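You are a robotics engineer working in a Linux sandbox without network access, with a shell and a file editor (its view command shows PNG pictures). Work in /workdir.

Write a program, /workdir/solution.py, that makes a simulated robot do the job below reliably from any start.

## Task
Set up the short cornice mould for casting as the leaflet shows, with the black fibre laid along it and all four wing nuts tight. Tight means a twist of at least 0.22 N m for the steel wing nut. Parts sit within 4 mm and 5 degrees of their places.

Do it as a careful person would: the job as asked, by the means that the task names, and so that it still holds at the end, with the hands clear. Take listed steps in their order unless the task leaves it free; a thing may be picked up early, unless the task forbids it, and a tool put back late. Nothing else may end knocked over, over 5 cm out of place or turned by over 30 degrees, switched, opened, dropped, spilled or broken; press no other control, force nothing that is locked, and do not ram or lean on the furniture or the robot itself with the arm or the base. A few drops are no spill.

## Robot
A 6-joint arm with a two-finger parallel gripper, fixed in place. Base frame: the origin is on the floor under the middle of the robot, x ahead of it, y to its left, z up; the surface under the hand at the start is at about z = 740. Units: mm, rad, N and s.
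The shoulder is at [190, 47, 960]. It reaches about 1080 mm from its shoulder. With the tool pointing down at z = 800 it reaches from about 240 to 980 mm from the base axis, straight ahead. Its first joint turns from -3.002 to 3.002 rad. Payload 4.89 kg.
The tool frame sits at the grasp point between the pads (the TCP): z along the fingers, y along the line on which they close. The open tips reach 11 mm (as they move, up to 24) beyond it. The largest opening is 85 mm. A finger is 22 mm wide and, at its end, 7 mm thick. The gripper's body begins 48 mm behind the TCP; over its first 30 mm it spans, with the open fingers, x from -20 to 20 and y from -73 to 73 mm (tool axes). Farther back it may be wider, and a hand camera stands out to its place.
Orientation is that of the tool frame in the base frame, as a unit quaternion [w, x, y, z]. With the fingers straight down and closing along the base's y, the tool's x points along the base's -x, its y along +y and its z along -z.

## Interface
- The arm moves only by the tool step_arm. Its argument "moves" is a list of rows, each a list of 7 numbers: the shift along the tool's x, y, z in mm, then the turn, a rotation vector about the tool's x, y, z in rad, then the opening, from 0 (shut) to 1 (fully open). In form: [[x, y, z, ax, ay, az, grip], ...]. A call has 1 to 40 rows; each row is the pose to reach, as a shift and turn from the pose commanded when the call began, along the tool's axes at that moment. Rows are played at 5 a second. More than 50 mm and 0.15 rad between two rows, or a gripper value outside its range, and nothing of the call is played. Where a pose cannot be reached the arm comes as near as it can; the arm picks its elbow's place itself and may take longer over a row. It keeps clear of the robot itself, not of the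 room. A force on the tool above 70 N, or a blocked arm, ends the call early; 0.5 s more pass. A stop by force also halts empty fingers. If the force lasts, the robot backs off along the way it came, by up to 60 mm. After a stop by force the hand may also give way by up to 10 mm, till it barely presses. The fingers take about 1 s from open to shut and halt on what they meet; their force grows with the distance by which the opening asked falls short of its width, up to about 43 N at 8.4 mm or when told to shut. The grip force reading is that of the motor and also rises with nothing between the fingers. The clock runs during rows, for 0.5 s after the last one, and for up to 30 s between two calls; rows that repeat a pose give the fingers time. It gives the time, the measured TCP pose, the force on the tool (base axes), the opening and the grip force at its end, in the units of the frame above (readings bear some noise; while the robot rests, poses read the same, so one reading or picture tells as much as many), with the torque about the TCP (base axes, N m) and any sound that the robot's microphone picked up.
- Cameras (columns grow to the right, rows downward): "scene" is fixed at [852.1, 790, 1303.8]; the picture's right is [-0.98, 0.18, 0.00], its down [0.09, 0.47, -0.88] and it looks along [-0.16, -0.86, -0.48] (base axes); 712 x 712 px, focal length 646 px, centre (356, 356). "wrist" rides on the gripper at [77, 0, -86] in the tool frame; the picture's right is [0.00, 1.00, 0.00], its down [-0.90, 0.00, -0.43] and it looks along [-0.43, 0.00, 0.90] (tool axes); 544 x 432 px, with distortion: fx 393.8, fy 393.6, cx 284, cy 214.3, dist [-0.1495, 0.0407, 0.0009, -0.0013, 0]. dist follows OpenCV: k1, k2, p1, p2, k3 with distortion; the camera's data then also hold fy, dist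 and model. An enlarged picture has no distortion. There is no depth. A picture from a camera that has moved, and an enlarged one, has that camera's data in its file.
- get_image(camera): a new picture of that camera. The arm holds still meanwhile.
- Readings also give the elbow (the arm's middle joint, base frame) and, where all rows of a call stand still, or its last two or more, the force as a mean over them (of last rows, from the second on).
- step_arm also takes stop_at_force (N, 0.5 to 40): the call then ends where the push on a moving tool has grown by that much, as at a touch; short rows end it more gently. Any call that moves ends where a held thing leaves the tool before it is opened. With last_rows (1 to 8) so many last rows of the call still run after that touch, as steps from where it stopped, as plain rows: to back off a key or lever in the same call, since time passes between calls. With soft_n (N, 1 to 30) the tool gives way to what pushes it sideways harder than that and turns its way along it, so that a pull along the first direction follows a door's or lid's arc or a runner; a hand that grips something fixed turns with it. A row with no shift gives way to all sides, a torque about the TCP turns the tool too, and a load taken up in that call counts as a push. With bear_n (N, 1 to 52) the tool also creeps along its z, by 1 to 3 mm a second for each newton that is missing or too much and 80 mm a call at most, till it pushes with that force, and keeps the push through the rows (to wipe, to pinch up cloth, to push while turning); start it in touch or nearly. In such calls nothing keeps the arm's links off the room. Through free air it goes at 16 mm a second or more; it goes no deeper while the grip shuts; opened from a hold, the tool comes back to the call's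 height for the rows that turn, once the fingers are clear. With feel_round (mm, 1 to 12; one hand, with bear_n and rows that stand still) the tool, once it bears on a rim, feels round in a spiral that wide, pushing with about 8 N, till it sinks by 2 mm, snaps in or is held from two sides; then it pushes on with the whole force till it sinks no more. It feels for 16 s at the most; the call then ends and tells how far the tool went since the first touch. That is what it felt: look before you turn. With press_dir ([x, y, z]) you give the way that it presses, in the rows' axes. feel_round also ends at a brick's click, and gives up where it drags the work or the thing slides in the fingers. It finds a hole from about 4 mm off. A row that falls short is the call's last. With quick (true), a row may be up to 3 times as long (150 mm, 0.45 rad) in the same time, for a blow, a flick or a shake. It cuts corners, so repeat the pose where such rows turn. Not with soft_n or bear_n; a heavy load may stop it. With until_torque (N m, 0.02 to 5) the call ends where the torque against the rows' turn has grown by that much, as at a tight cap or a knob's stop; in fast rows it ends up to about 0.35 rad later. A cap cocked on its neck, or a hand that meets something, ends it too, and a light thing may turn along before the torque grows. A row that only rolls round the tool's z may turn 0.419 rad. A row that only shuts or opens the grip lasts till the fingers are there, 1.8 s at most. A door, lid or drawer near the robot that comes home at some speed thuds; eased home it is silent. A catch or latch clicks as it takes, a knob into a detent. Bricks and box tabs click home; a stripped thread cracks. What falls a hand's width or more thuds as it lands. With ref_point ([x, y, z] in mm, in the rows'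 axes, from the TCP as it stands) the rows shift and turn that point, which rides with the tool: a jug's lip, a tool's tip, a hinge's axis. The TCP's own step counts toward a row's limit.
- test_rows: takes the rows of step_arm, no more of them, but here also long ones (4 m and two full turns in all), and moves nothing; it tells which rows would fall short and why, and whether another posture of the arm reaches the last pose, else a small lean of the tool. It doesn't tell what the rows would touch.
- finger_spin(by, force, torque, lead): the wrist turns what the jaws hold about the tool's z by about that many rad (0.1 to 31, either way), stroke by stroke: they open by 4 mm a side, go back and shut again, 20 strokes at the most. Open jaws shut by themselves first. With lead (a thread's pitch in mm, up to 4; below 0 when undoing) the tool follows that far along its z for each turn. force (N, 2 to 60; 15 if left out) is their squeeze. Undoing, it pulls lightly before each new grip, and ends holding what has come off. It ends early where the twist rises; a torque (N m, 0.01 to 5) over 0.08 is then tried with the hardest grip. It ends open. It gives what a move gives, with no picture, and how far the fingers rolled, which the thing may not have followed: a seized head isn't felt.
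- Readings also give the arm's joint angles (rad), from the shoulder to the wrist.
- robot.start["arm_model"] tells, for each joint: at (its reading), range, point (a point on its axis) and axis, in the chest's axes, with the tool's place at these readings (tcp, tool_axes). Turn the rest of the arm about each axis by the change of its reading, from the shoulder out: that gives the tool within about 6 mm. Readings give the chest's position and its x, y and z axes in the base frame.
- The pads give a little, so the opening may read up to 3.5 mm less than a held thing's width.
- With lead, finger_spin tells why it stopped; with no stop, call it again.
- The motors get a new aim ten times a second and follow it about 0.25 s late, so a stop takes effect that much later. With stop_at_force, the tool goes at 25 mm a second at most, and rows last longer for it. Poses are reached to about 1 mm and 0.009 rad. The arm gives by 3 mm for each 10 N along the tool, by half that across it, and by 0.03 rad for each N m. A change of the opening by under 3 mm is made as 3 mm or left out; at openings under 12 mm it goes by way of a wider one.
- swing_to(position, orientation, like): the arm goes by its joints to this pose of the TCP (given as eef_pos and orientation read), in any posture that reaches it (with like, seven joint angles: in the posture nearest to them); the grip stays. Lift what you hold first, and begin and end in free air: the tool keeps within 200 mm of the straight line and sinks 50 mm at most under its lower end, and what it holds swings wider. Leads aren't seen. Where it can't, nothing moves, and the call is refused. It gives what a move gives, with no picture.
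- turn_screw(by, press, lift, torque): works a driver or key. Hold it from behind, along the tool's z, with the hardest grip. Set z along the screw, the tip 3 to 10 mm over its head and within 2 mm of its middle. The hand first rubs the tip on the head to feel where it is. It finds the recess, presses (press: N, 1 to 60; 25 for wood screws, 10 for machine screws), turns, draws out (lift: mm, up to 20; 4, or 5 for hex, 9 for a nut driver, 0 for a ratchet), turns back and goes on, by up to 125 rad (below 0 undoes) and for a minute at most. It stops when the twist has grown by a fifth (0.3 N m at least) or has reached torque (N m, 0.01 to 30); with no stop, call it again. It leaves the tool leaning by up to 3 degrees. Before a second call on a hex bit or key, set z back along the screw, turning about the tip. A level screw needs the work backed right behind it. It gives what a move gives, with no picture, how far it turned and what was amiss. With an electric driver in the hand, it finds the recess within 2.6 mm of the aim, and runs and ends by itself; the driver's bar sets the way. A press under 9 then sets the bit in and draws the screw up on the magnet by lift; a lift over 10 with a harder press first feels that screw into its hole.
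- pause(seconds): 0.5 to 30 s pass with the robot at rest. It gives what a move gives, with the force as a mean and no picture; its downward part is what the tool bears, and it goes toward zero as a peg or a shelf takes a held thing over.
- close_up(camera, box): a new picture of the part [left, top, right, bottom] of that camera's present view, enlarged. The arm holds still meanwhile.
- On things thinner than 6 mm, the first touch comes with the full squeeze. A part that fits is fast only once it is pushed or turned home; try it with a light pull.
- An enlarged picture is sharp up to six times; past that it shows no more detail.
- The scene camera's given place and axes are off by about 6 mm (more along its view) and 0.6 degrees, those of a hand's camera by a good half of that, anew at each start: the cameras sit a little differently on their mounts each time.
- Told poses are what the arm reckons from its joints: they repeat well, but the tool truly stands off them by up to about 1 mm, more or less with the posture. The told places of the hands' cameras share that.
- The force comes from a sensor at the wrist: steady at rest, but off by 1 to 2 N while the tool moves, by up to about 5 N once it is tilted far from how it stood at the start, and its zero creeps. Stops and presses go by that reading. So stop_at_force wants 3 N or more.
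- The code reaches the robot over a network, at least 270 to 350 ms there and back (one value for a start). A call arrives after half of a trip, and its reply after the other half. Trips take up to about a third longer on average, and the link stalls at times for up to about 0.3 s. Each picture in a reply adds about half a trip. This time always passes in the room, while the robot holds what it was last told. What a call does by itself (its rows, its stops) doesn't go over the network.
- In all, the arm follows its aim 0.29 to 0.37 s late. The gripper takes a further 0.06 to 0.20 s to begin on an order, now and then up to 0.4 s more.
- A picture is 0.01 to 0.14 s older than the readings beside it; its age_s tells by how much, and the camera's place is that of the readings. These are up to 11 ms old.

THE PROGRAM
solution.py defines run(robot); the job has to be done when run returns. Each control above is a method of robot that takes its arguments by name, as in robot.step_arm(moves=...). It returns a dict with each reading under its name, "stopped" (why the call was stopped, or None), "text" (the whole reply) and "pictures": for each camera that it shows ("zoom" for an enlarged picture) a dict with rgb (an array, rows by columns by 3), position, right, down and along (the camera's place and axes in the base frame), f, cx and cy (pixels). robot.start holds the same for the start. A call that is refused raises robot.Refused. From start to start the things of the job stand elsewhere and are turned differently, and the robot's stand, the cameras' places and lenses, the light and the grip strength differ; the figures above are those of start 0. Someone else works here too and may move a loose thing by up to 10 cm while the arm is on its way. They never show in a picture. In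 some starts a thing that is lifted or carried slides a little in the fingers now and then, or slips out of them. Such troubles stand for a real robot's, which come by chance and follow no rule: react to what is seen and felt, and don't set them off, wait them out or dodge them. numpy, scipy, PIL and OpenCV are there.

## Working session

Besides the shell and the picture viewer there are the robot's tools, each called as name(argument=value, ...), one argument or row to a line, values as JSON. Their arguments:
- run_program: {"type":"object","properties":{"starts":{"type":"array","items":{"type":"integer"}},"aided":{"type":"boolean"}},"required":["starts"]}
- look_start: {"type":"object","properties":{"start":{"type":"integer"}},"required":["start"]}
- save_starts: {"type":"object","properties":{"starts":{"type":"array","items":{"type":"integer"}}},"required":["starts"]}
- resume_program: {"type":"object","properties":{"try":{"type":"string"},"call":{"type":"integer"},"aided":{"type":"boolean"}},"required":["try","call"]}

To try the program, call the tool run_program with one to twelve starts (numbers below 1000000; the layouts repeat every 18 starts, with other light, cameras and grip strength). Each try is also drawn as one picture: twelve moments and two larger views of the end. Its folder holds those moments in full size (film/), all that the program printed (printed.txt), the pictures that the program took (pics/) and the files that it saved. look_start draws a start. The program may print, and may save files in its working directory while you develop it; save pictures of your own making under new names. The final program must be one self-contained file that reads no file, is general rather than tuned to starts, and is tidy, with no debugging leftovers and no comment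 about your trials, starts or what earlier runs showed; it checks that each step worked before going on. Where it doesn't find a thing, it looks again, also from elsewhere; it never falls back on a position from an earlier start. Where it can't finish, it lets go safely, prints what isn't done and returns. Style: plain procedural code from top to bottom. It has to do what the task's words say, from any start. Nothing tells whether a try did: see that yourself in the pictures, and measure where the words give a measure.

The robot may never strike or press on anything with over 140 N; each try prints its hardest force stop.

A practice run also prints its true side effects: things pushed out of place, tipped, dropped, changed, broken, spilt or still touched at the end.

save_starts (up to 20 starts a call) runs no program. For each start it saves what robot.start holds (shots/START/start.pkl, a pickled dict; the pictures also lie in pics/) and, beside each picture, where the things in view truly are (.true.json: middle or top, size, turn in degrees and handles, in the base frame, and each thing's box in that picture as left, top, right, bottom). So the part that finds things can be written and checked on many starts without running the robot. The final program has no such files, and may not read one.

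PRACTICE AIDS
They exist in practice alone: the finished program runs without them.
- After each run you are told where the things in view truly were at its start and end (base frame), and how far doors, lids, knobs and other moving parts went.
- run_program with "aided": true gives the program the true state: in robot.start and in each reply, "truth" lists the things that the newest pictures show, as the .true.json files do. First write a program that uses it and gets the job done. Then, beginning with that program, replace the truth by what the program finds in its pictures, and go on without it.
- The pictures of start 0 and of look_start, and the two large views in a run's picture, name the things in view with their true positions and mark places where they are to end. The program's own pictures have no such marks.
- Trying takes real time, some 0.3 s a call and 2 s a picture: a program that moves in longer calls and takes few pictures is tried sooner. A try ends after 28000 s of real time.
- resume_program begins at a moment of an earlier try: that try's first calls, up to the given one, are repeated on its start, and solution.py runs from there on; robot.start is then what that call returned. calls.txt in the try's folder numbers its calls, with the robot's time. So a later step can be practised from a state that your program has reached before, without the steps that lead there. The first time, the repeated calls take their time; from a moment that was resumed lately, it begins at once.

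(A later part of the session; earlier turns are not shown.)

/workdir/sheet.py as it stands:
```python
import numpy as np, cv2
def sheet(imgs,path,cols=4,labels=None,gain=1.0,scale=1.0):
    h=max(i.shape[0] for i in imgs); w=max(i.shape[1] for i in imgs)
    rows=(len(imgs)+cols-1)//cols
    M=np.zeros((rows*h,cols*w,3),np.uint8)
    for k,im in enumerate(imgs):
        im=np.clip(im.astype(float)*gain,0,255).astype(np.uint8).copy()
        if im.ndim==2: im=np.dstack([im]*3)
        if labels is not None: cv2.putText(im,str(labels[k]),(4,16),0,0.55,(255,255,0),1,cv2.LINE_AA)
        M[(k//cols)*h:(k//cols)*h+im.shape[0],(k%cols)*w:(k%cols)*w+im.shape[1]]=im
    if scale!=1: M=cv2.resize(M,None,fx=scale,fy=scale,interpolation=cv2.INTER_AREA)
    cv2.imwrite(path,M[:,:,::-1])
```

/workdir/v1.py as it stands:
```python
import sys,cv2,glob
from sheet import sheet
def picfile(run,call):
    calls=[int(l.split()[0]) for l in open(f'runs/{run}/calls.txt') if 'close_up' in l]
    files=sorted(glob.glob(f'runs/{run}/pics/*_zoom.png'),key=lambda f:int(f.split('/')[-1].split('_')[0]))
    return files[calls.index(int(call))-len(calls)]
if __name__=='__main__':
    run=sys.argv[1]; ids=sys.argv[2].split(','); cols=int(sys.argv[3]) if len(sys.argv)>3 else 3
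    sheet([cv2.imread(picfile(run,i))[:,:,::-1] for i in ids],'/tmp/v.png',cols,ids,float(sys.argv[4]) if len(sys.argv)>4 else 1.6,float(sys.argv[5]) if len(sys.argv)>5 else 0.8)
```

```bash
cd /workdir && md5sum final_044.py solution.py && cat fin.sh && ls runs | tail -5 && wc -l src/*.py
```

```text
89a80608ef8c33b74286a88bd7411267  final_044.py
cd159c61bebd28fa88951a80c16d456f  solution.py
#!/bin/bash
# final-format build
cd /workdir; cat src/*.py | grep -v '#dbg$' | python3 -c "
import sys,re
print(re.sub(r'\n+(# -{20})',r'\n\n\n\1',sys.stdin.read()),end='')" > solution.py; python3 -m py_compile solution.py; wc -l solution.py
044_start170
044_start171
044_start173
045_start170
045_start173
    76 src/a_geometry.py
   117 src/b_shapes.py
   167 src/c_fit.py
   207 src/d_arm.py
   473 src/e_find.py
   180 src/f_move.py
   320 src/g_plan.py
   265 src/h_look.py
   313 src/i_handle.py
   163 src/j_nut.py
    90 src/k_run.py
  2371 total
```

```bash
cd /workdir && cp final_044.py solution.py && md5sum solution.py && python3 lint.py; sed -n 1,40p solution.py; cat src/k_run.py
```

```text
89a80608ef8c33b74286a88bd7411267  solution.py
unused ['run'] twice []
attr stored only set()
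long []
['print("A move was refused:", refusal)', 'def footprint(grid, stack, levels, doubt=0.05):', 'scores, turns = patches(grid, footprint(grid, layers(cell, views, kind, known), levels), polygon, 5, angles)', 'scores, turns = patches(grid, footprint(grid, stack, (level - 4, level + 4)), disc, 4, [0])', 'volume = np.array([cv2.blur(footprint(grid, stack, (level,), 0.5), (3, 3)) * (level < ceiling) for level in levels])', 'print("Not done: " + ", ".join(missing) if missing else "The mould is set up.")']
"""Sets up the short cornice mould as its leaflet shows.

The hand camera finds the bed and the loose parts by their colours and edges. The parts then go on in the
leaflet's order: side rules, wing nuts, end stops, fibre wads, laths, bridges and pins. Each is measured
before it is taken, in the fingers and at its place. Lengths are in mm; a pose is a 4 x 4 matrix.
"""
import functools
import math
from types import SimpleNamespace

import cv2
import numpy as np
from scipy.spatial.transform import Rotation

EX, EY, EZ = np.eye(3)


# ---------------------------------------------------------------- frames

def unit(v):
    return v / np.linalg.norm(v, axis=-1, keepdims=True)


def turn(vector):
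    return Rotation.from_rotvec(vector).as_matrix()


def turn_of(matrix):
    return Rotation.from_matrix(matrix[:3, :3]).as_rotvec()


def frame(origin=(0, 0, 0), axes=np.eye(3)):
    pose = np.eye(4)
    pose[:3, :3] = axes
    pose[:3, 3] = origin
    return pose


def shift(x, y, z):
    return frame((x, y, z))

# ---------------------------------------------------------------- the job

def hemmed_in(cell, places):
    """The loose things that lie where an earlier part is to go, or could no longer be taken when their turn comes."""
    later, stuck = SimpleNamespace(**vars(cell)), []
    kinds = list(dict.fromkeys(place.kind for place in places))
    for step, kind in enumerate(kinds):
        built = [SimpleNamespace(kind=place.kind, pose=cell.bed.pose @ place.pose)
                 for place in places if place.kind in kinds[:step]]
        for thing in [thing for thing in cell.things if thing.kind == kind]:
            later.things = built + [other for other in cell.things if other.kind not in kinds[:step + 1]]
            if any(gap(bulk(thing), bulk(part)) < 2 for part in built) or plan_pick(later, thing) is None:
                stuck.append(thing)
    return stuck


def prepare(cell, places):
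    """Find the bed and the parts, and move those that are hemmed in; returns whether the bed was found."""
    if not find_bed(cell):
        return False
    survey(cell)
    for _ in range(4):
        if not any([fetch(cell, thing) for thing in hemmed_in(cell, places)]):
            break
    return True


def take_off(cell, place):
    """Take a part off the mould again; returns whether that worked."""
    thing = place.thing
    place.done = thing.placed = False
    for _ in range(3):
        if on_mould(cell, thing):
            fetch(cell, thing)
    return not on_mould(cell, thing)


def on_mould(cell, thing):
    known = any(other is thing for other in cell.things)
    return known and (abs(carry(inverse(cell.bed.pose), middle(thing))[:2]) < (200, 100)).all()


def dig_out(cell, places):
    """Get at a part that has fallen into the mould, by taking off what covers it; returns whether that worked."""
    covers = [place for place in places[::-1] if place.done and place.kind in ("pin", "bridge", "lath")]
    for thing in [thing for thing in cell.things if thing.odd and not thing.placed and on_mould(cell, thing)]:
        for count in range(1, len(covers) + 1):
            if plan_pick(without(cell, [place.thing for place in covers[:count]]), thing, fetching=True):
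                return all(take_off(cell, place) for place in covers[:count]) and fetch(cell, thing)
    return False


def review(cell, places):
    """Check that the parts which merely lie on the mould are still in place; where not, they are to be laid anew."""
    cell.shaken = False
    for number, place in enumerate(places):
        if place.done and place.kind in ("wad", "lath") and not inspect(cell, place, place.thing, 1.4):
            place.done = place.thing.placed = False
            place.thing.odd = True
            for later in places[:number:-1]:
                if later.done and later.kind != place.kind:
                    take_off(cell, later)


def build(cell, places):
    """Fill the places in their order. Where one can't be filled, that is tried anew before giving up."""
    failures = 0
    for _ in range(len(places) + 16):
        place = next((place for place in places if not place.done), None)
        if place is None or failures > 2:
            return
        checkpoint(cell, places, place)  #dbg
        place.done = fasten(cell, place) if place.kind == "nut" else fill(cell, place)
        if not place.done and not dig_out(cell, places):
            print('FAILED', place.name)  #dbg
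            failures += 1
        if cell.shaken or all(place.done for place in places):
            review(cell, places)


def run(robot):
    cell, places = connect(robot), mould()
    if prepare(cell, places):
        build(cell, places)
    if cell.held:
        park(cell)
    go(cell, above(cell, cell.aim, 120))
    missing = [place.name for place in places if not place.done]
    print("Not done: " + ", ".join(missing) if missing else "The mould is set up.")
```

run_program(
  starts=[172,174,175,176,177,178,179,181,182,183,184,185],
)

```text
start 172: the program ran to its end; ended at 1932 s after 984 calls; force stops 0; side effects: none; picture: runs/046_start172/film.png
truly, at the start (base frame, mm): green side rule middle [321.0, 418.0, 767.0], turned 134.0 degrees; red end stop middle [37.0, 835.0, 764.0], turned 130.0 degrees; pine lath middle [634.0, 358.0, 750.0], turned 43.0 degrees; blue bridge middle [335.0, 755.0, 755.0], turned -51.0 degrees; green side rule middle [402.0, 439.0, 767.0], turned -48.0 degrees; red end stop middle [199.0, 635.0, 764.0], turned -28.0 degrees; pine lath middle [636.0, 302.0, 750.0], turned 44.0 degrees; blue bridge middle [299.0, 813.0, 755.0], turned -46.0 degrees; fibre wad middle [92.0, 728.0, 749.0], turned 135.0 degrees; fibre wad middle [165.0, 785.0, 749.0], turned 123.0 degrees; fibre wad middle [214.0, 898.0, 749.0], turned -35.0 degrees; brass pin middle [723.0, 324.0, 763.0], turned 50.0 degrees; brass pin middle [937.0, 380.0, 763.0], turned 21.0 degrees; brass pin middle [655.0, 433.0, 757.0], turned -144.0 degrees; brass pin middle [850.0, 422.0, 763.0], turned 157.0 degrees; steel wing nut middle [668.0, 77.0, 748.0], turned 125.0 degrees
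truly, at the end (base frame, mm): green side rule middle [540.0, 611.0, 785.0], turned -45.0 degrees; red end stop middle [377.0, 669.0, 782.0], turned 136.0 degrees; pine lath middle [459.0, 530.0, 804.0], turned 135.0 degrees; blue bridge middle [523.0, 523.0, 815.0], turned -44.0 degrees; green side rule middle [436.0, 506.0, 785.0], turned 135.0 degrees; red end stop middle [599.0, 447.0, 782.0], turned -45.0 degrees; pine lath middle [518.0, 586.0, 804.0], turned -45.0 degrees; blue bridge middle [451.0, 594.0, 815.0], turned -45.0 degrees; fibre wad middle [560.0, 487.0, 799.0], turned -46.0 degrees; fibre wad middle [417.0, 629.0, 799.0], turned -45.0 degrees; fibre wad middle [487.0, 559.0, 799.0], turned -44.0 degrees; brass pin middle [437.0, 579.0, 820.0], turned 146.0 degrees; brass pin middle [537.0, 538.0, 820.0], turned -28.0 degrees; brass pin middle [510.0, 509.0, 820.0], turned -3.0 degrees; brass pin middle [465.0, 608.0, 820.0], turned 60.0 degrees; steel wing nut middle [512.0, 430.0, 809.0], turned 31.0 degrees
The mould is set up.

start 174: the program ran to its end; ended at 1979 s after 991 calls; force stops 0; side effects: none; picture: runs/046_start174/film.png
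truly, at the start (base frame, mm): green side rule middle [430.0, -310.0, 767.0], turned 50.0 degrees; red end stop middle [665.0, -145.0, 764.0], turned -161.0 degrees; pine lath middle [368.0, -569.0, 750.0], turned -52.0 degrees; blue bridge middle [724.0, -507.0, 755.0], turned -53.0 degrees; green side rule middle [515.0, -325.0, 767.0], turned -135.0 degrees; red end stop middle [834.0, 53.0, 764.0], turned 175.0 degrees; pine lath middle [347.0, -622.0, 750.0], turned -45.0 degrees; blue bridge middle [887.0, -224.0, 755.0], turned 32.0 degrees; fibre wad middle [871.0, -76.0, 749.0], turned 138.0 degrees; fibre wad middle [815.0, -279.0, 749.0], turned -28.0 degrees; fibre wad middle [732.0, -46.0, 749.0], turned 95.0 degrees; brass pin middle [455.0, -784.0, 763.0], turned -152.0 degrees; brass pin middle [593.0, -697.0, 763.0], turned 118.0 degrees; brass pin middle [600.0, -618.0, 763.0], turned 163.0 degrees; brass pin middle [283.0, -811.0, 763.0], turned 19.0 degrees; steel wing nut middle [244.0, -584.0, 748.0], turned -129.0 degrees
truly, at the end (base frame, mm): green side rule middle [541.0, -400.0, 785.0], turned 45.0 degrees; red end stop middle [706.0, -342.0, 782.0], turned -134.0 degrees; pine lath middle [566.0, -424.0, 804.0], turned -135.0 degrees; blue bridge middle [558.0, -487.0, 815.0], turned -134.0 degrees; green side rule middle [648.0, -505.0, 785.0], turned -135.0 degrees; red end stop middle [483.0, -563.0, 782.0], turned 46.0 degrees; pine lath middle [623.0, -482.0, 804.0], turned 45.0 degrees; blue bridge middle [630.0, -417.0, 815.0], turned 45.0 degrees; fibre wad middle [523.0, -524.0, 799.0], turned -135.0 degrees; fibre wad middle [665.0, -382.0, 799.0], turned -135.0 degrees; fibre wad middle [594.0, -453.0, 799.0], turned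 -136.0 degrees; brass pin middle [615.0, -403.0, 820.0], turned 169.0 degrees; brass pin middle [573.0, -500.0, 820.0], turned 44.0 degrees; brass pin middle [544.0, -474.0, 820.0], turned -121.0 degrees; brass pin middle [644.0, -432.0, 820.0], turned 86.0 degrees; steel wing nut middle [465.0, -476.0, 809.0], turned -63.0 degrees
The mould is set up.

start 175: the program ran to its end; ended at 1690 s after 888 calls; force stops 0; side effects: none; picture: runs/046_start175/film.png
truly, at the start (base frame, mm): green side rule middle [319.0, 481.0, 767.0], turned 131.0 degrees; red end stop middle [68.0, 793.0, 764.0], turned 6.0 degrees; pine lath middle [629.0, 425.0, 750.0], turned 45.0 degrees; blue bridge middle [397.0, 808.0, 757.0], turned -64.0 degrees; green side rule middle [389.0, 529.0, 767.0], turned -43.0 degrees; red end stop middle [241.0, 719.0, 764.0], turned 122.0 degrees; pine lath middle [653.0, 401.0, 750.0], turned 45.0 degrees; blue bridge middle [320.0, 915.0, 755.0], turned 77.0 degrees; fibre wad middle [162.0, 729.0, 749.0], turned -127.0 degrees; fibre wad middle [231.0, 841.0, 749.0], turned -130.0 degrees; fibre wad middle [134.0, 879.0, 749.0], turned 140.0 degrees; brass pin middle [653.0, 618.0, 763.0], turned 142.0 degrees; brass pin middle [712.0, 264.0, 763.0], turned 4.0 degrees; brass pin middle [878.0, 540.0, 763.0], turned 35.0 degrees; brass pin middle [763.0, 270.0, 763.0], turned -160.0 degrees; steel wing nut middle [605.0, 217.0, 748.0], turned -9.0 degrees
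truly, at the end (base frame, mm): green side rule middle [540.0, 682.0, 785.0], turned -45.0 degrees; red end stop middle [600.0, 520.0, 782.0], turned 135.0 degrees; pine lath middle [459.0, 600.0, 804.0], turned 136.0 degrees; blue bridge middle [452.0, 663.0, 815.0], turned -44.0 degrees; green side rule middle [435.0, 576.0, 785.0], turned 135.0 degrees; red end stop middle [376.0, 739.0, 782.0], turned 135.0 degrees; pine lath middle [516.0, 659.0, 804.0], turned 136.0 degrees; blue bridge middle [524.0, 593.0, 815.0], turned 135.0 degrees; fibre wad middle [418.0, 701.0, 799.0], turned -46.0 degrees; fibre wad middle [559.0, 557.0, 799.0], turned -46.0 degrees; fibre wad middle [487.0, 630.0, 799.0], turned -45.0 degrees; brass pin middle [510.0, 579.0, 820.0], turned -167.0 degrees; brass pin middle [465.0, 678.0, 820.0], turned 19.0 degrees; brass pin middle [538.0, 606.0, 820.0], turned -115.0 degrees; brass pin middle [438.0, 648.0, 820.0], turned 8.0 degrees; steel wing nut middle [617.0, 606.0, 809.0], turned 34.0 degrees
The mould is set up.

start 176: the program ran to its end; ended at 1674 s after 833 calls; force stops 0; side effects: none; picture: runs/046_start176/film.png
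truly, at the start (base frame, mm): green side rule middle [456.0, -130.0, 767.0], turned 44.0 degrees; red end stop middle [638.0, -22.0, 764.0], turned -137.0 degrees; pine lath middle [365.0, -445.0, 750.0], turned -47.0 degrees; blue bridge middle [800.0, -188.0, 755.0], turned 42.0 degrees; green side rule middle [467.0, -242.0, 767.0], turned -137.0 degrees; red end stop middle [699.0, 41.0, 764.0], turned 88.0 degrees; pine lath middle [305.0, -462.0, 750.0], turned -44.0 degrees; blue bridge middle [815.0, -102.0, 755.0], turned -149.0 degrees; fibre wad middle [877.0, -15.0, 749.0], turned -166.0 degrees; fibre wad middle [1012.0, -202.0, 749.0], turned -21.0 degrees; fibre wad middle [909.0, 87.0, 749.0], turned -20.0 degrees; brass pin middle [649.0, -452.0, 763.0], turned 27.0 degrees; brass pin middle [565.0, -711.0, 763.0], turned -112.0 degrees; brass pin middle [440.0, -464.0, 763.0], turned 35.0 degrees; brass pin middle [278.0, -612.0, 763.0], turned -180.0 degrees; steel wing nut middle [210.0, -566.0, 748.0], turned 33.0 degrees
truly, at the end (base frame, mm): green side rule middle [647.0, -364.0, 785.0], turned -135.0 degrees; red end stop middle [706.0, -201.0, 782.0], turned 45.0 degrees; pine lath middle [565.0, -283.0, 804.0], turned -135.0 degrees; blue bridge middle [558.0, -347.0, 815.0], turned 45.0 degrees; green side rule middle [542.0, -259.0, 785.0], turned 45.0 degrees; red end stop middle [483.0, -422.0, 782.0], turned 45.0 degrees; pine lath middle [623.0, -341.0, 804.0], turned 45.0 degrees; blue bridge middle [629.0, -276.0, 815.0], turned 45.0 degrees; fibre wad middle [665.0, -241.0, 799.0], turned -136.0 degrees; fibre wad middle [522.0, -383.0, 799.0], turned -134.0 degrees; fibre wad middle [595.0, -312.0, 799.0], turned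 -136.0 degrees; brass pin middle [615.0, -263.0, 820.0], turned 98.0 degrees; brass pin middle [643.0, -290.0, 820.0], turned -40.0 degrees; brass pin middle [544.0, -334.0, 820.0], turned -39.0 degrees; brass pin middle [571.0, -361.0, 820.0], turned -104.0 degrees; steel wing nut middle [465.0, -335.0, 809.0], turned -57.0 degrees
The mould is set up.

start 177: the program ran to its end; ended at 1584 s after 831 calls; force stops 0; side effects: none; picture: runs/046_start177/film.png
truly, at the start (base frame, mm): green side rule middle [304.0, 428.0, 767.0], turned 134.0 degrees; red end stop middle [178.0, 648.0, 764.0], turned 165.0 degrees; pine lath middle [597.0, 381.0, 750.0], turned 45.0 degrees; blue bridge middle [322.0, 794.0, 755.0], turned -56.0 degrees; green side rule middle [367.0, 480.0, 767.0], turned -46.0 degrees; red end stop middle [118.0, 868.0, 764.0], turned -128.0 degrees; pine lath middle [626.0, 349.0, 750.0], turned 45.0 degrees; blue bridge middle [281.0, 891.0, 755.0], turned -44.0 degrees; fibre wad middle [230.0, 969.0, 749.0], turned 67.0 degrees; fibre wad middle [99.0, 763.0, 749.0], turned 5.0 degrees; fibre wad middle [9.0, 820.0, 749.0], turned -149.0 degrees; brass pin middle [701.0, 616.0, 763.0], turned -112.0 degrees; brass pin middle [817.0, 460.0, 763.0], turned -165.0 degrees; brass pin middle [744.0, 179.0, 763.0], turned 109.0 degrees; brass pin middle [748.0, 412.0, 763.0], turned 88.0 degrees; steel wing nut middle [547.0, 191.0, 748.0], turned -18.0 degrees
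truly, at the end (base frame, mm): green side rule middle [506.0, 647.0, 785.0], turned -45.0 degrees; red end stop middle [341.0, 705.0, 782.0], turned -45.0 degrees; pine lath middle [422.0, 564.0, 804.0], turned -45.0 degrees; blue bridge middle [489.0, 559.0, 815.0], turned -45.0 degrees; green side rule middle [400.0, 542.0, 785.0], turned 135.0 degrees; red end stop middle [563.0, 482.0, 782.0], turned 135.0 degrees; pine lath middle [481.0, 621.0, 804.0], turned 135.0 degrees; blue bridge middle [418.0, 630.0, 815.0], turned -45.0 degrees; fibre wad middle [524.0, 523.0, 799.0], turned -45.0 degrees; fibre wad middle [453.0, 594.0, 799.0], turned -46.0 degrees; fibre wad middle [383.0, 664.0, 799.0], turned -46.0 degrees; brass pin middle [404.0, 615.0, 820.0], turned 54.0 degrees; brass pin middle [503.0, 573.0, 820.0], turned 151.0 degrees; brass pin middle [432.0, 644.0, 820.0], turned 120.0 degrees; brass pin middle [475.0, 545.0, 820.0], turned -158.0 degrees; steel wing nut middle [324.0, 618.0, 809.0], turned 53.0 degrees
The mould is set up.

start 178: the program ran to its end; ended at 1824 s after 940 calls; force stops 0; side effects: none; picture: runs/046_start178/film.png
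truly, at the start (base frame, mm): green side rule middle [476.0, 110.0, 767.0], turned 90.0 degrees; red end stop middle [466.0, 476.0, 764.0], turned 162.0 degrees; pine lath middle [635.0, -95.0, 750.0], turned 0.0 degrees; blue bridge middle [736.0, 417.0, 755.0], turned 77.0 degrees; green side rule middle [541.0, 149.0, 767.0], turned -87.0 degrees; red end stop middle [767.0, 637.0, 764.0], turned -74.0 degrees; pine lath middle [835.0, -112.0, 750.0], turned -89.0 degrees; blue bridge middle [539.0, 368.0, 755.0], turned 93.0 degrees; fibre wad middle [556.0, 674.0, 749.0], turned -30.0 degrees; fibre wad middle [780.0, 548.0, 749.0], turned 139.0 degrees; fibre wad middle [669.0, 522.0, 749.0], turned -172.0 degrees; brass pin middle [567.0, -205.0, 763.0], turned 38.0 degrees; brass pin middle [475.0, -311.0, 763.0], turned 168.0 degrees; brass pin middle [702.0, -136.0, 763.0], turned -149.0 degrees; brass pin middle [539.0, -154.0, 763.0], turned -67.0 degrees; steel wing nut middle [651.0, -165.0, 748.0], turned -77.0 degrees
truly, at the end (base frame, mm): green side rule middle [616.0, 150.0, 785.0], turned 90.0 degrees; red end stop middle [691.0, 307.0, 782.0], turned -90.0 degrees; pine lath middle [649.0, 149.0, 804.0], turned -90.0 degrees; blue bridge middle [691.0, 200.0, 815.0], turned 90.0 degrees; green side rule middle [764.0, 150.0, 785.0], turned -90.0 degrees; red end stop middle [691.0, -7.0, 782.0], turned 90.0 degrees; pine lath middle [732.0, 150.0, 804.0], turned 90.0 degrees; blue bridge middle [690.0, 99.0, 815.0], turned -90.0 degrees; fibre wad middle [691.0, 150.0, 799.0], turned -91.0 degrees; fibre wad middle [691.0, 50.0, 799.0], turned -90.0 degrees; fibre wad middle [690.0, 249.0, 799.0], turned -91.0 degrees; brass pin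 middle [710.0, 200.0, 820.0], turned 43.0 degrees; brass pin middle [670.0, 200.0, 820.0], turned -110.0 degrees; brass pin middle [670.0, 99.0, 820.0], turned -172.0 degrees; brass pin middle [710.0, 99.0, 820.0], turned -66.0 degrees; steel wing nut middle [615.0, 42.0, 809.0], turned -27.0 degrees
The mould is set up.

start 179: the program ran to its end; ended at 1883 s after 948 calls; force stops 0; side effects: none; picture: runs/046_start179/film.png
truly, at the start (base frame, mm): green side rule middle [276.0, -376.0, 767.0], turned 47.0 degrees; red end stop middle [535.0, -238.0, 764.0], turned -129.0 degrees; pine lath middle [272.0, -672.0, 750.0], turned -43.0 degrees; blue bridge middle [669.0, -378.0, 755.0], turned -127.0 degrees; green side rule middle [350.0, -407.0, 767.0], turned -142.0 degrees; red end stop middle [599.0, -140.0, 764.0], turned -33.0 degrees; pine lath middle [266.0, -756.0, 750.0], turned 139.0 degrees; blue bridge middle [682.0, -326.0, 755.0], turned -135.0 degrees; fibre wad middle [861.0, -192.0, 749.0], turned 143.0 degrees; fibre wad middle [797.0, -296.0, 749.0], turned -59.0 degrees; fibre wad middle [701.0, -238.0, 749.0], turned -32.0 degrees; brass pin middle [-39.0, -806.0, 763.0], turned -179.0 degrees; brass pin middle [66.0, -759.0, 763.0], turned 176.0 degrees; brass pin middle [428.0, -730.0, 763.0], turned -108.0 degrees; brass pin middle [35.0, -708.0, 763.0], turned -148.0 degrees; steel wing nut middle [348.0, -938.0, 748.0], turned -33.0 degrees
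truly, at the end (base frame, mm): green side rule middle [399.0, -471.0, 785.0], turned 45.0 degrees; red end stop middle [563.0, -412.0, 782.0], turned -135.0 degrees; pine lath middle [424.0, -494.0, 804.0], turned 45.0 degrees; blue bridge middle [418.0, -559.0, 815.0], turned -135.0 degrees; green side rule middle [506.0, -577.0, 785.0], turned -135.0 degrees; red end stop middle [340.0, -634.0, 782.0], turned 45.0 degrees; pine lath middle [482.0, -551.0, 804.0], turned -135.0 degrees; blue bridge middle [488.0, -487.0, 815.0], turned -135.0 degrees; fibre wad middle [382.0, -595.0, 799.0], turned -136.0 degrees; fibre wad middle [524.0, -453.0, 799.0], turned -134.0 degrees; fibre wad middle [454.0, -524.0, 799.0], turned -134.0 degrees; brass pin middle [404.0, -545.0, 820.0], turned -156.0 degrees; brass pin middle [502.0, -501.0, 820.0], turned -137.0 degrees; brass pin middle [432.0, -573.0, 820.0], turned -96.0 degrees; brass pin middle [473.0, -473.0, 820.0], turned -107.0 degrees; steel wing nut middle [324.0, -547.0, 809.0], turned -80.0 degrees
The mould is set up.

start 181: the program ran to its end; ended at 2247 s after 1149 calls; force stops 0; side effects: none; picture: runs/046_start181/film.png
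truly, at the start (base frame, mm): green side rule middle [284.0, 514.0, 767.0], turned 131.0 degrees; red end stop middle [142.0, 709.0, 764.0], turned -40.0 degrees; pine lath middle [654.0, 405.0, 750.0], turned 35.0 degrees; blue bridge middle [360.0, 863.0, 755.0], turned -45.0 degrees; green side rule middle [329.0, 598.0, 767.0], turned -44.0 degrees; red end stop middle [465.0, 822.0, 764.0], turned -120.0 degrees; pine lath middle [629.0, 466.0, 750.0], turned -134.0 degrees; blue bridge middle [308.0, 859.0, 755.0], turned -44.0 degrees; fibre wad middle [79.0, 896.0, 749.0], turned 43.0 degrees; fibre wad middle [276.0, 926.0, 749.0], turned 153.0 degrees; fibre wad middle [168.0, 842.0, 749.0], turned 163.0 degrees; brass pin middle [909.0, 589.0, 763.0], turned -111.0 degrees; brass pin middle [689.0, 167.0, 763.0], turned 45.0 degrees; brass pin middle [662.0, 214.0, 763.0], turned 64.0 degrees; brass pin middle [750.0, 408.0, 763.0], turned 172.0 degrees; steel wing nut middle [674.0, 297.0, 748.0], turned -134.0 degrees
truly, at the end (base frame, mm): green side rule middle [542.0, 682.0, 785.0], turned -45.0 degrees; red end stop middle [376.0, 740.0, 782.0], turned 135.0 degrees; pine lath middle [517.0, 658.0, 804.0], turned -45.0 degrees; blue bridge middle [453.0, 665.0, 815.0], turned -45.0 degrees; green side rule middle [435.0, 576.0, 785.0], turned 135.0 degrees; red end stop middle [600.0, 518.0, 782.0], turned 135.0 degrees; pine lath middle [460.0, 599.0, 804.0], turned -45.0 degrees; blue bridge middle [524.0, 595.0, 815.0], turned -45.0 degrees; fibre wad middle [558.0, 560.0, 799.0], turned -46.0 degrees; fibre wad middle [417.0, 700.0, 799.0], turned -44.0 degrees; fibre wad middle [488.0, 632.0, 799.0], turned -46.0 degrees; brass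 pin middle [510.0, 581.0, 820.0], turned -36.0 degrees; brass pin middle [467.0, 680.0, 820.0], turned 89.0 degrees; brass pin middle [439.0, 652.0, 820.0], turned -164.0 degrees; brass pin middle [538.0, 609.0, 820.0], turned -112.0 degrees; steel wing nut middle [617.0, 606.0, 809.0], turned 36.0 degrees
The mould is set up.

start 182: the program ran to its end; ended at 1093 s after 529 calls; force stops 0; side effects: none; picture: runs/046_start182/film.png
truly, at the start (base frame, mm): green side rule middle [570.0, -85.0, 767.0], turned 49.0 degrees; red end stop middle [854.0, 186.0, 764.0], turned -44.0 degrees; pine lath middle [522.0, -382.0, 750.0], turned -42.0 degrees; blue bridge middle [925.0, -245.0, 755.0], turned 149.0 degrees; green side rule middle [632.0, -138.0, 767.0], turned -133.0 degrees; red end stop middle [814.0, 35.0, 764.0], turned 6.0 degrees; pine lath middle [479.0, -414.0, 750.0], turned -48.0 degrees; blue bridge middle [1079.0, -60.0, 755.0], turned 120.0 degrees; fibre wad middle [890.0, 125.0, 749.0], turned 18.0 degrees; fibre wad middle [1025.0, 91.0, 749.0], turned -157.0 degrees; fibre wad middle [973.0, 4.0, 749.0], turned -8.0 degrees; brass pin middle [299.0, -340.0, 763.0], turned -143.0 degrees; brass pin middle [696.0, -574.0, 763.0], turned 178.0 degrees; brass pin middle [455.0, -447.0, 763.0], turned 19.0 degrees; brass pin middle [474.0, -612.0, 763.0], turned -85.0 degrees; steel wing nut middle [396.0, -428.0, 748.0], turned 169.0 degrees
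truly, at the end (base frame, mm): green side rule middle [683.0, -188.0, 785.0], turned 45.0 degrees; red end stop middle [854.0, 186.0, 764.0], turned -44.0 degrees; pine lath middle [522.0, -382.0, 750.0], turned -42.0 degrees; blue bridge middle [925.0, -245.0, 755.0], turned 149.0 degrees; green side rule middle [789.0, -293.0, 785.0], turned -135.0 degrees; red end stop middle [814.0, 35.0, 764.0], turned 6.0 degrees; pine lath middle [361.0, -602.0, 750.0], turned 120.0 degrees; blue bridge middle [1079.0, -60.0, 755.0], turned 120.0 degrees; fibre wad middle [890.0, 125.0, 749.0], turned 18.0 degrees; fibre wad middle [1025.0, 91.0, 749.0], turned -157.0 degrees; fibre wad middle [973.0, 4.0, 749.0], turned -8.0 degrees; brass pin middle [299.0, -340.0, 763.0], turned -143.0 degrees; brass pin middle [696.0, -574.0, 763.0], turned 178.0 degrees; brass pin middle [455.0, -447.0, 763.0], turned 19.0 degrees; brass pin middle [474.0, -612.0, 763.0], turned -85.0 degrees; steel wing nut middle [759.0, -111.0, 809.0], turned -28.0 degrees
Not done: near right wing nut, left end stop, right end stop, left fibre wad, middle fibre wad, right fibre wad, far lath, near lath, left bridge, right bridge, far left pin, near left pin, far right pin, near right pin

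start 183: the program ran to its end; ended at 1712 s after 896 calls; force stops 0; side effects: none; picture: runs/046_start183/film.png
truly, at the start (base frame, mm): green side rule middle [511.0, 241.0, 767.0], turned 90.0 degrees; red end stop middle [574.0, 463.0, 764.0], turned -101.0 degrees; pine lath middle [685.0, -45.0, 750.0], turned 0.0 degrees; blue bridge middle [824.0, 455.0, 755.0], turned -81.0 degrees; green side rule middle [569.0, 213.0, 767.0], turned -90.0 degrees; red end stop middle [562.0, 536.0, 764.0], turned 73.0 degrees; pine lath middle [779.0, -98.0, 750.0], turned 5.0 degrees; blue bridge middle [763.0, 502.0, 755.0], turned -90.0 degrees; fibre wad middle [605.0, 685.0, 749.0], turned -141.0 degrees; fibre wad middle [811.0, 606.0, 749.0], turned 53.0 degrees; fibre wad middle [712.0, 617.0, 749.0], turned 62.0 degrees; brass pin middle [556.0, -128.0, 763.0], turned 0.0 degrees; brass pin middle [708.0, -235.0, 763.0], turned 179.0 degrees; brass pin middle [900.0, 185.0, 763.0], turned 81.0 degrees; brass pin middle [668.0, -314.0, 763.0], turned -130.0 degrees; steel wing nut middle [619.0, -201.0, 748.0], turned -121.0 degrees
truly, at the end (base frame, mm): green side rule middle [665.0, 200.0, 785.0], turned 90.0 degrees; red end stop middle [742.0, 358.0, 782.0], turned -90.0 degrees; pine lath middle [700.0, 200.0, 804.0], turned -90.0 degrees; blue bridge middle [741.0, 151.0, 815.0], turned -90.0 degrees; green side rule middle [815.0, 200.0, 785.0], turned -90.0 degrees; red end stop middle [740.0, 43.0, 782.0], turned 90.0 degrees; pine lath middle [782.0, 201.0, 804.0], turned -90.0 degrees; blue bridge middle [740.0, 251.0, 815.0], turned -90.0 degrees; fibre wad middle [741.0, 300.0, 799.0], turned -91.0 degrees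; fibre wad middle [741.0, 101.0, 799.0], turned -91.0 degrees; fibre wad middle [740.0, 199.0, 799.0], turned -90.0 degrees; brass pin middle [760.0, 151.0, 820.0], turned 88.0 degrees; brass pin middle [720.0, 252.0, 820.0], turned -124.0 degrees; brass pin middle [760.0, 251.0, 820.0], turned 52.0 degrees; brass pin middle [720.0, 151.0, 820.0], turned -162.0 degrees; steel wing nut middle [666.0, 308.0, 809.0], turned -8.0 degrees
The mould is set up.

start 184: the program ran to its end; ended at 1802 s after 910 calls; force stops 0; side effects: none; picture: runs/046_start184/film.png
truly, at the start (base frame, mm): green side rule middle [531.0, -63.0, 767.0], turned 46.0 degrees; red end stop middle [768.0, 52.0, 764.0], turned -179.0 degrees; pine lath middle [453.0, -375.0, 750.0], turned -45.0 degrees; blue bridge middle [868.0, -75.0, 755.0], turned -131.0 degrees; green side rule middle [552.0, -167.0, 767.0], turned -135.0 degrees; red end stop middle [825.0, -97.0, 764.0], turned -141.0 degrees; pine lath middle [396.0, -397.0, 750.0], turned -45.0 degrees; blue bridge middle [919.0, -29.0, 755.0], turned -136.0 degrees; fibre wad middle [934.0, 97.0, 749.0], turned -78.0 degrees; fibre wad middle [733.0, 161.0, 749.0], turned 74.0 degrees; fibre wad middle [1068.0, -37.0, 749.0], turned 91.0 degrees; brass pin middle [414.0, -475.0, 763.0], turned -154.0 degrees; brass pin middle [615.0, -624.0, 763.0], turned 73.0 degrees; brass pin middle [562.0, -668.0, 763.0], turned -156.0 degrees; brass pin middle [256.0, -453.0, 763.0], turned -9.0 degrees; steel wing nut middle [683.0, -483.0, 748.0], turned 73.0 degrees
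truly, at the end (base frame, mm): green side rule middle [718.0, -294.0, 785.0], turned -135.0 degrees; red end stop middle [777.0, -130.0, 782.0], turned -136.0 degrees; pine lath middle [639.0, -211.0, 804.0], turned 45.0 degrees; blue bridge middle [700.0, -205.0, 815.0], turned -135.0 degrees; green side rule middle [613.0, -188.0, 785.0], turned 45.0 degrees; red end stop middle [554.0, -352.0, 782.0], turned -135.0 degrees; pine lath middle [693.0, -271.0, 804.0], turned -135.0 degrees; blue bridge middle [630.0, -277.0, 815.0], turned -135.0 degrees; fibre wad middle [664.0, -241.0, 799.0], turned -136.0 degrees; fibre wad middle [594.0, -311.0, 799.0], turned -134.0 degrees; fibre wad middle [734.0, -170.0, 799.0], turned -136.0 degrees; brass pin middle [616.0, -263.0, 820.0], turned -53.0 degrees; brass pin middle [685.0, -191.0, 820.0], turned 148.0 degrees; brass pin middle [645.0, -291.0, 820.0], turned -115.0 degrees; brass pin middle [714.0, -219.0, 820.0], turned 41.0 degrees; steel wing nut middle [536.0, -264.0, 809.0], turned 134.0 degrees
The mould is set up.

start 185: the program ran to its end; ended at 1726 s after 922 calls; force stops 0; side effects: none; picture: runs/046_start185/film.png
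truly, at the start (base frame, mm): green side rule middle [400.0, 480.0, 767.0], turned 136.0 degrees; red end stop middle [536.0, 867.0, 764.0], turned -120.0 degrees; pine lath middle [699.0, 417.0, 750.0], turned 49.0 degrees; blue bridge middle [398.0, 822.0, 755.0], turned -45.0 degrees; green side rule middle [471.0, 492.0, 767.0], turned -48.0 degrees; red end stop middle [293.0, 716.0, 764.0], turned -173.0 degrees; pine lath middle [728.0, 382.0, 750.0], turned 45.0 degrees; blue bridge middle [399.0, 903.0, 755.0], turned -42.0 degrees; fibre wad middle [177.0, 779.0, 749.0], turned -2.0 degrees; fibre wad middle [106.0, 892.0, 749.0], turned -118.0 degrees; fibre wad middle [289.0, 922.0, 749.0], turned 2.0 degrees; brass pin middle [545.0, 333.0, 763.0], turned -38.0 degrees; brass pin middle [755.0, 298.0, 763.0], turned 170.0 degrees; brass pin middle [787.0, 259.0, 763.0], turned 35.0 degrees; brass pin middle [721.0, 624.0, 763.0], turned -171.0 degrees; steel wing nut middle [756.0, 242.0, 748.0], turned -42.0 degrees
truly, at the end (base frame, mm): green side rule middle [611.0, 681.0, 785.0], turned -45.0 degrees; red end stop middle [669.0, 517.0, 782.0], turned 135.0 degrees; pine lath middle [529.0, 601.0, 804.0], turned 135.0 degrees; blue bridge middle [523.0, 663.0, 815.0], turned -45.0 degrees; green side rule middle [506.0, 577.0, 785.0], turned 135.0 degrees; red end stop middle [448.0, 739.0, 782.0], turned 135.0 degrees; pine lath middle [587.0, 658.0, 804.0], turned 135.0 degrees; blue bridge middle [594.0, 592.0, 815.0], turned -45.0 degrees; fibre wad middle [488.0, 700.0, 799.0], turned -45.0 degrees; fibre wad middle [560.0, 628.0, 799.0], turned -46.0 degrees; fibre wad middle [629.0, 558.0, 799.0], turned -46.0 degrees; brass pin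 middle [509.0, 648.0, 820.0], turned -79.0 degrees; brass pin middle [609.0, 607.0, 820.0], turned -170.0 degrees; brass pin middle [538.0, 676.0, 820.0], turned -156.0 degrees; brass pin middle [581.0, 578.0, 820.0], turned -159.0 degrees; steel wing nut middle [430.0, 653.0, 809.0], turned -18.0 degrees
The mould is set up.
```

```bash
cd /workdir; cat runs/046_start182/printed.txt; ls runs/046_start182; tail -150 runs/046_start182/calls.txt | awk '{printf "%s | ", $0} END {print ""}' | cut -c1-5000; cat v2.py
```

```text
Not done: near right wing nut, left end stop, right end stop, left fibre wad, middle fibre wad, right fibre wad, far lath, near lath, left bridge, right bridge, far left pin, near left pin, far right pin, near right pin
calls.txt
film
film.png
pics
printed.txt
solution.py
380 770.3 s step_arm | 381 774.3 s step_arm | 382 774.6 s close_up | 383 779.0 s step_arm | 384 779.4 s close_up | 385 783.8 s step_arm | 386 784.2 s close_up | 387 787.1 s step_arm | 388 787.5 s close_up | 389 792.2 s step_arm | 390 792.7 s close_up | 391 797.4 s step_arm | 392 797.7 s close_up | 393 809.4 s step_arm | 394 809.7 s close_up | 395 811.8 s step_arm | 396 813.8 s step_arm | 397 815.9 s step_arm | 398 817.7 s step_arm | 399 819.4 s step_arm | 400 819.8 s close_up | 401 826.9 s step_arm | 402 827.2 s close_up | 403 829.5 s step_arm | 404 829.9 s close_up | 405 831.6 s step_arm | 406 833.2 s step_arm | 407 835.2 s step_arm | 408 837.0 s step_arm | 409 839.2 s step_arm | 410 843.3 s step_arm | 411 843.6 s close_up | 412 844.2 s close_up | 413 846.1 s step_arm | 414 847.8 s step_arm | 415 849.3 s step_arm | 416 850.9 s step_arm | 417 852.6 s step_arm | 418 854.9 s step_arm | 419 855.3 s close_up | 420 857.2 s step_arm | 421 859.0 s step_arm | 422 859.5 s close_up | 423 863.9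 s step_arm | 424 864.2 s close_up | 425 866.7 s step_arm | 426 867.0 s close_up | 427 869.2 s step_arm | 428 871.2 s step_arm | 429 873.3 s step_arm | 430 874.8 s step_arm | 431 879.0 s step_arm | 432 879.3 s close_up | 433 883.7 s step_arm | 434 884.1 s close_up | 435 888.7 s step_arm | 436 889.1 s close_up | 437 892.0 s step_arm | 438 892.4 s close_up | 439 897.1 s step_arm | 440 897.5 s close_up | 441 901.8 s step_arm | 442 902.3 s close_up | 443 910.4 s step_arm | 444 910.7 s close_up | 445 911.3 s close_up | 446 913.2 s step_arm | 447 914.9 s step_arm | 448 917.5 s step_arm | 449 917.9 s close_up | 450 919.9 s step_arm | 451 921.6 s step_arm | 452 921.9 s close_up | 453 928.0 s step_arm | 454 928.4 s close_up | 455 930.3 s step_arm | 456 930.7 s close_up | 457 932.5 s step_arm | 458 934.1 s step_arm | 459 935.7 s step_arm | 460 937.2 s step_arm | 461 942.8 s step_arm | 462 948.0 s step_arm | 463 949.4 s step_arm | 464 951.1 s step_arm | 465 952.7 s step_arm | 466 954.1 s step_arm | 467 956.2 s step_arm | 468 958.6 s step_arm | 469 960.6 s step_arm | 470 962.2 s step_arm | 471 963.8 s step_arm | 472 966.0 s step_arm | 473 969.9 s step_arm | 474 972.7 s step_arm | 475 975.4 s step_arm | 476 977.8 s step_arm | 477 978.9 s step_arm | 478 980.5 s step_arm | 479 982.0 s step_arm | 480 983.6 s step_arm | 481 985.8 s step_arm | 482 989.7 s step_arm | 483 991.1 s step_arm | 484 994.2 s step_arm | 485 996.6 s step_arm | 486 997.8 s step_arm | 487 999.4 s step_arm | 488 1001.5 s step_arm | 489 1005.5 s step_arm | 490 1006.7 s step_arm | 491 1008.9 s step_arm | 492 1011.3 s step_arm | 493 1012.5 s step_arm | 494 1014.6 s step_arm | 495 1019.4 s step_arm | 496 1020.6 s step_arm | 497 1022.8 s step_arm | 498 1025.2 s step_arm | 499 1026.5 s step_arm | 500 1028.1 s step_arm | 501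 1030.3 s step_arm | 502 1034.2 s step_arm | 503 1035.4 s step_arm | 504 1037.6 s step_arm | 505 1040.0 s step_arm | 506 1041.1 s step_arm | 507 1043.1 s step_arm | 508 1047.5 s step_arm | 509 1048.6 s step_arm | 510 1050.8 s step_arm | 511 1053.3 s step_arm | 512 1054.5 s step_arm | 513 1056.1 s step_arm | 514 1057.7 s step_arm | 515 1059.8 s step_arm | 516 1063.9 s step_arm | 517 1065.1 s step_arm | 518 1067.6 s step_arm | 519 1070.0 s step_arm | 520 1071.2 s step_arm | 521 1073.4 s step_arm | 522 1075.2 s step_arm | 523 1076.6 s step_arm | 524 1077.9 s step_arm | 525 1079.4 s step_arm | 526 1081.6 s step_arm | 527 1083.3 s step_arm | 528 1083.7 s close_up | 529 1092.7 s step_arm | 
import cv2,sys
from v1 import picfile
from sheet import sheet
L=[(a.split(':')[0],int(i)) for a in sys.argv[2:] for i in a.split(':')[1].split(',')]
cols,gain,scale=[float(x) for x in sys.argv[1].split(',')]
sheet([cv2.imread(picfile(r,i))[:,:,::-1] for r,i in L],'/tmp/v.png',int(cols),[f'{r[4:]} {i}' for r,i in L],gain,scale)
```

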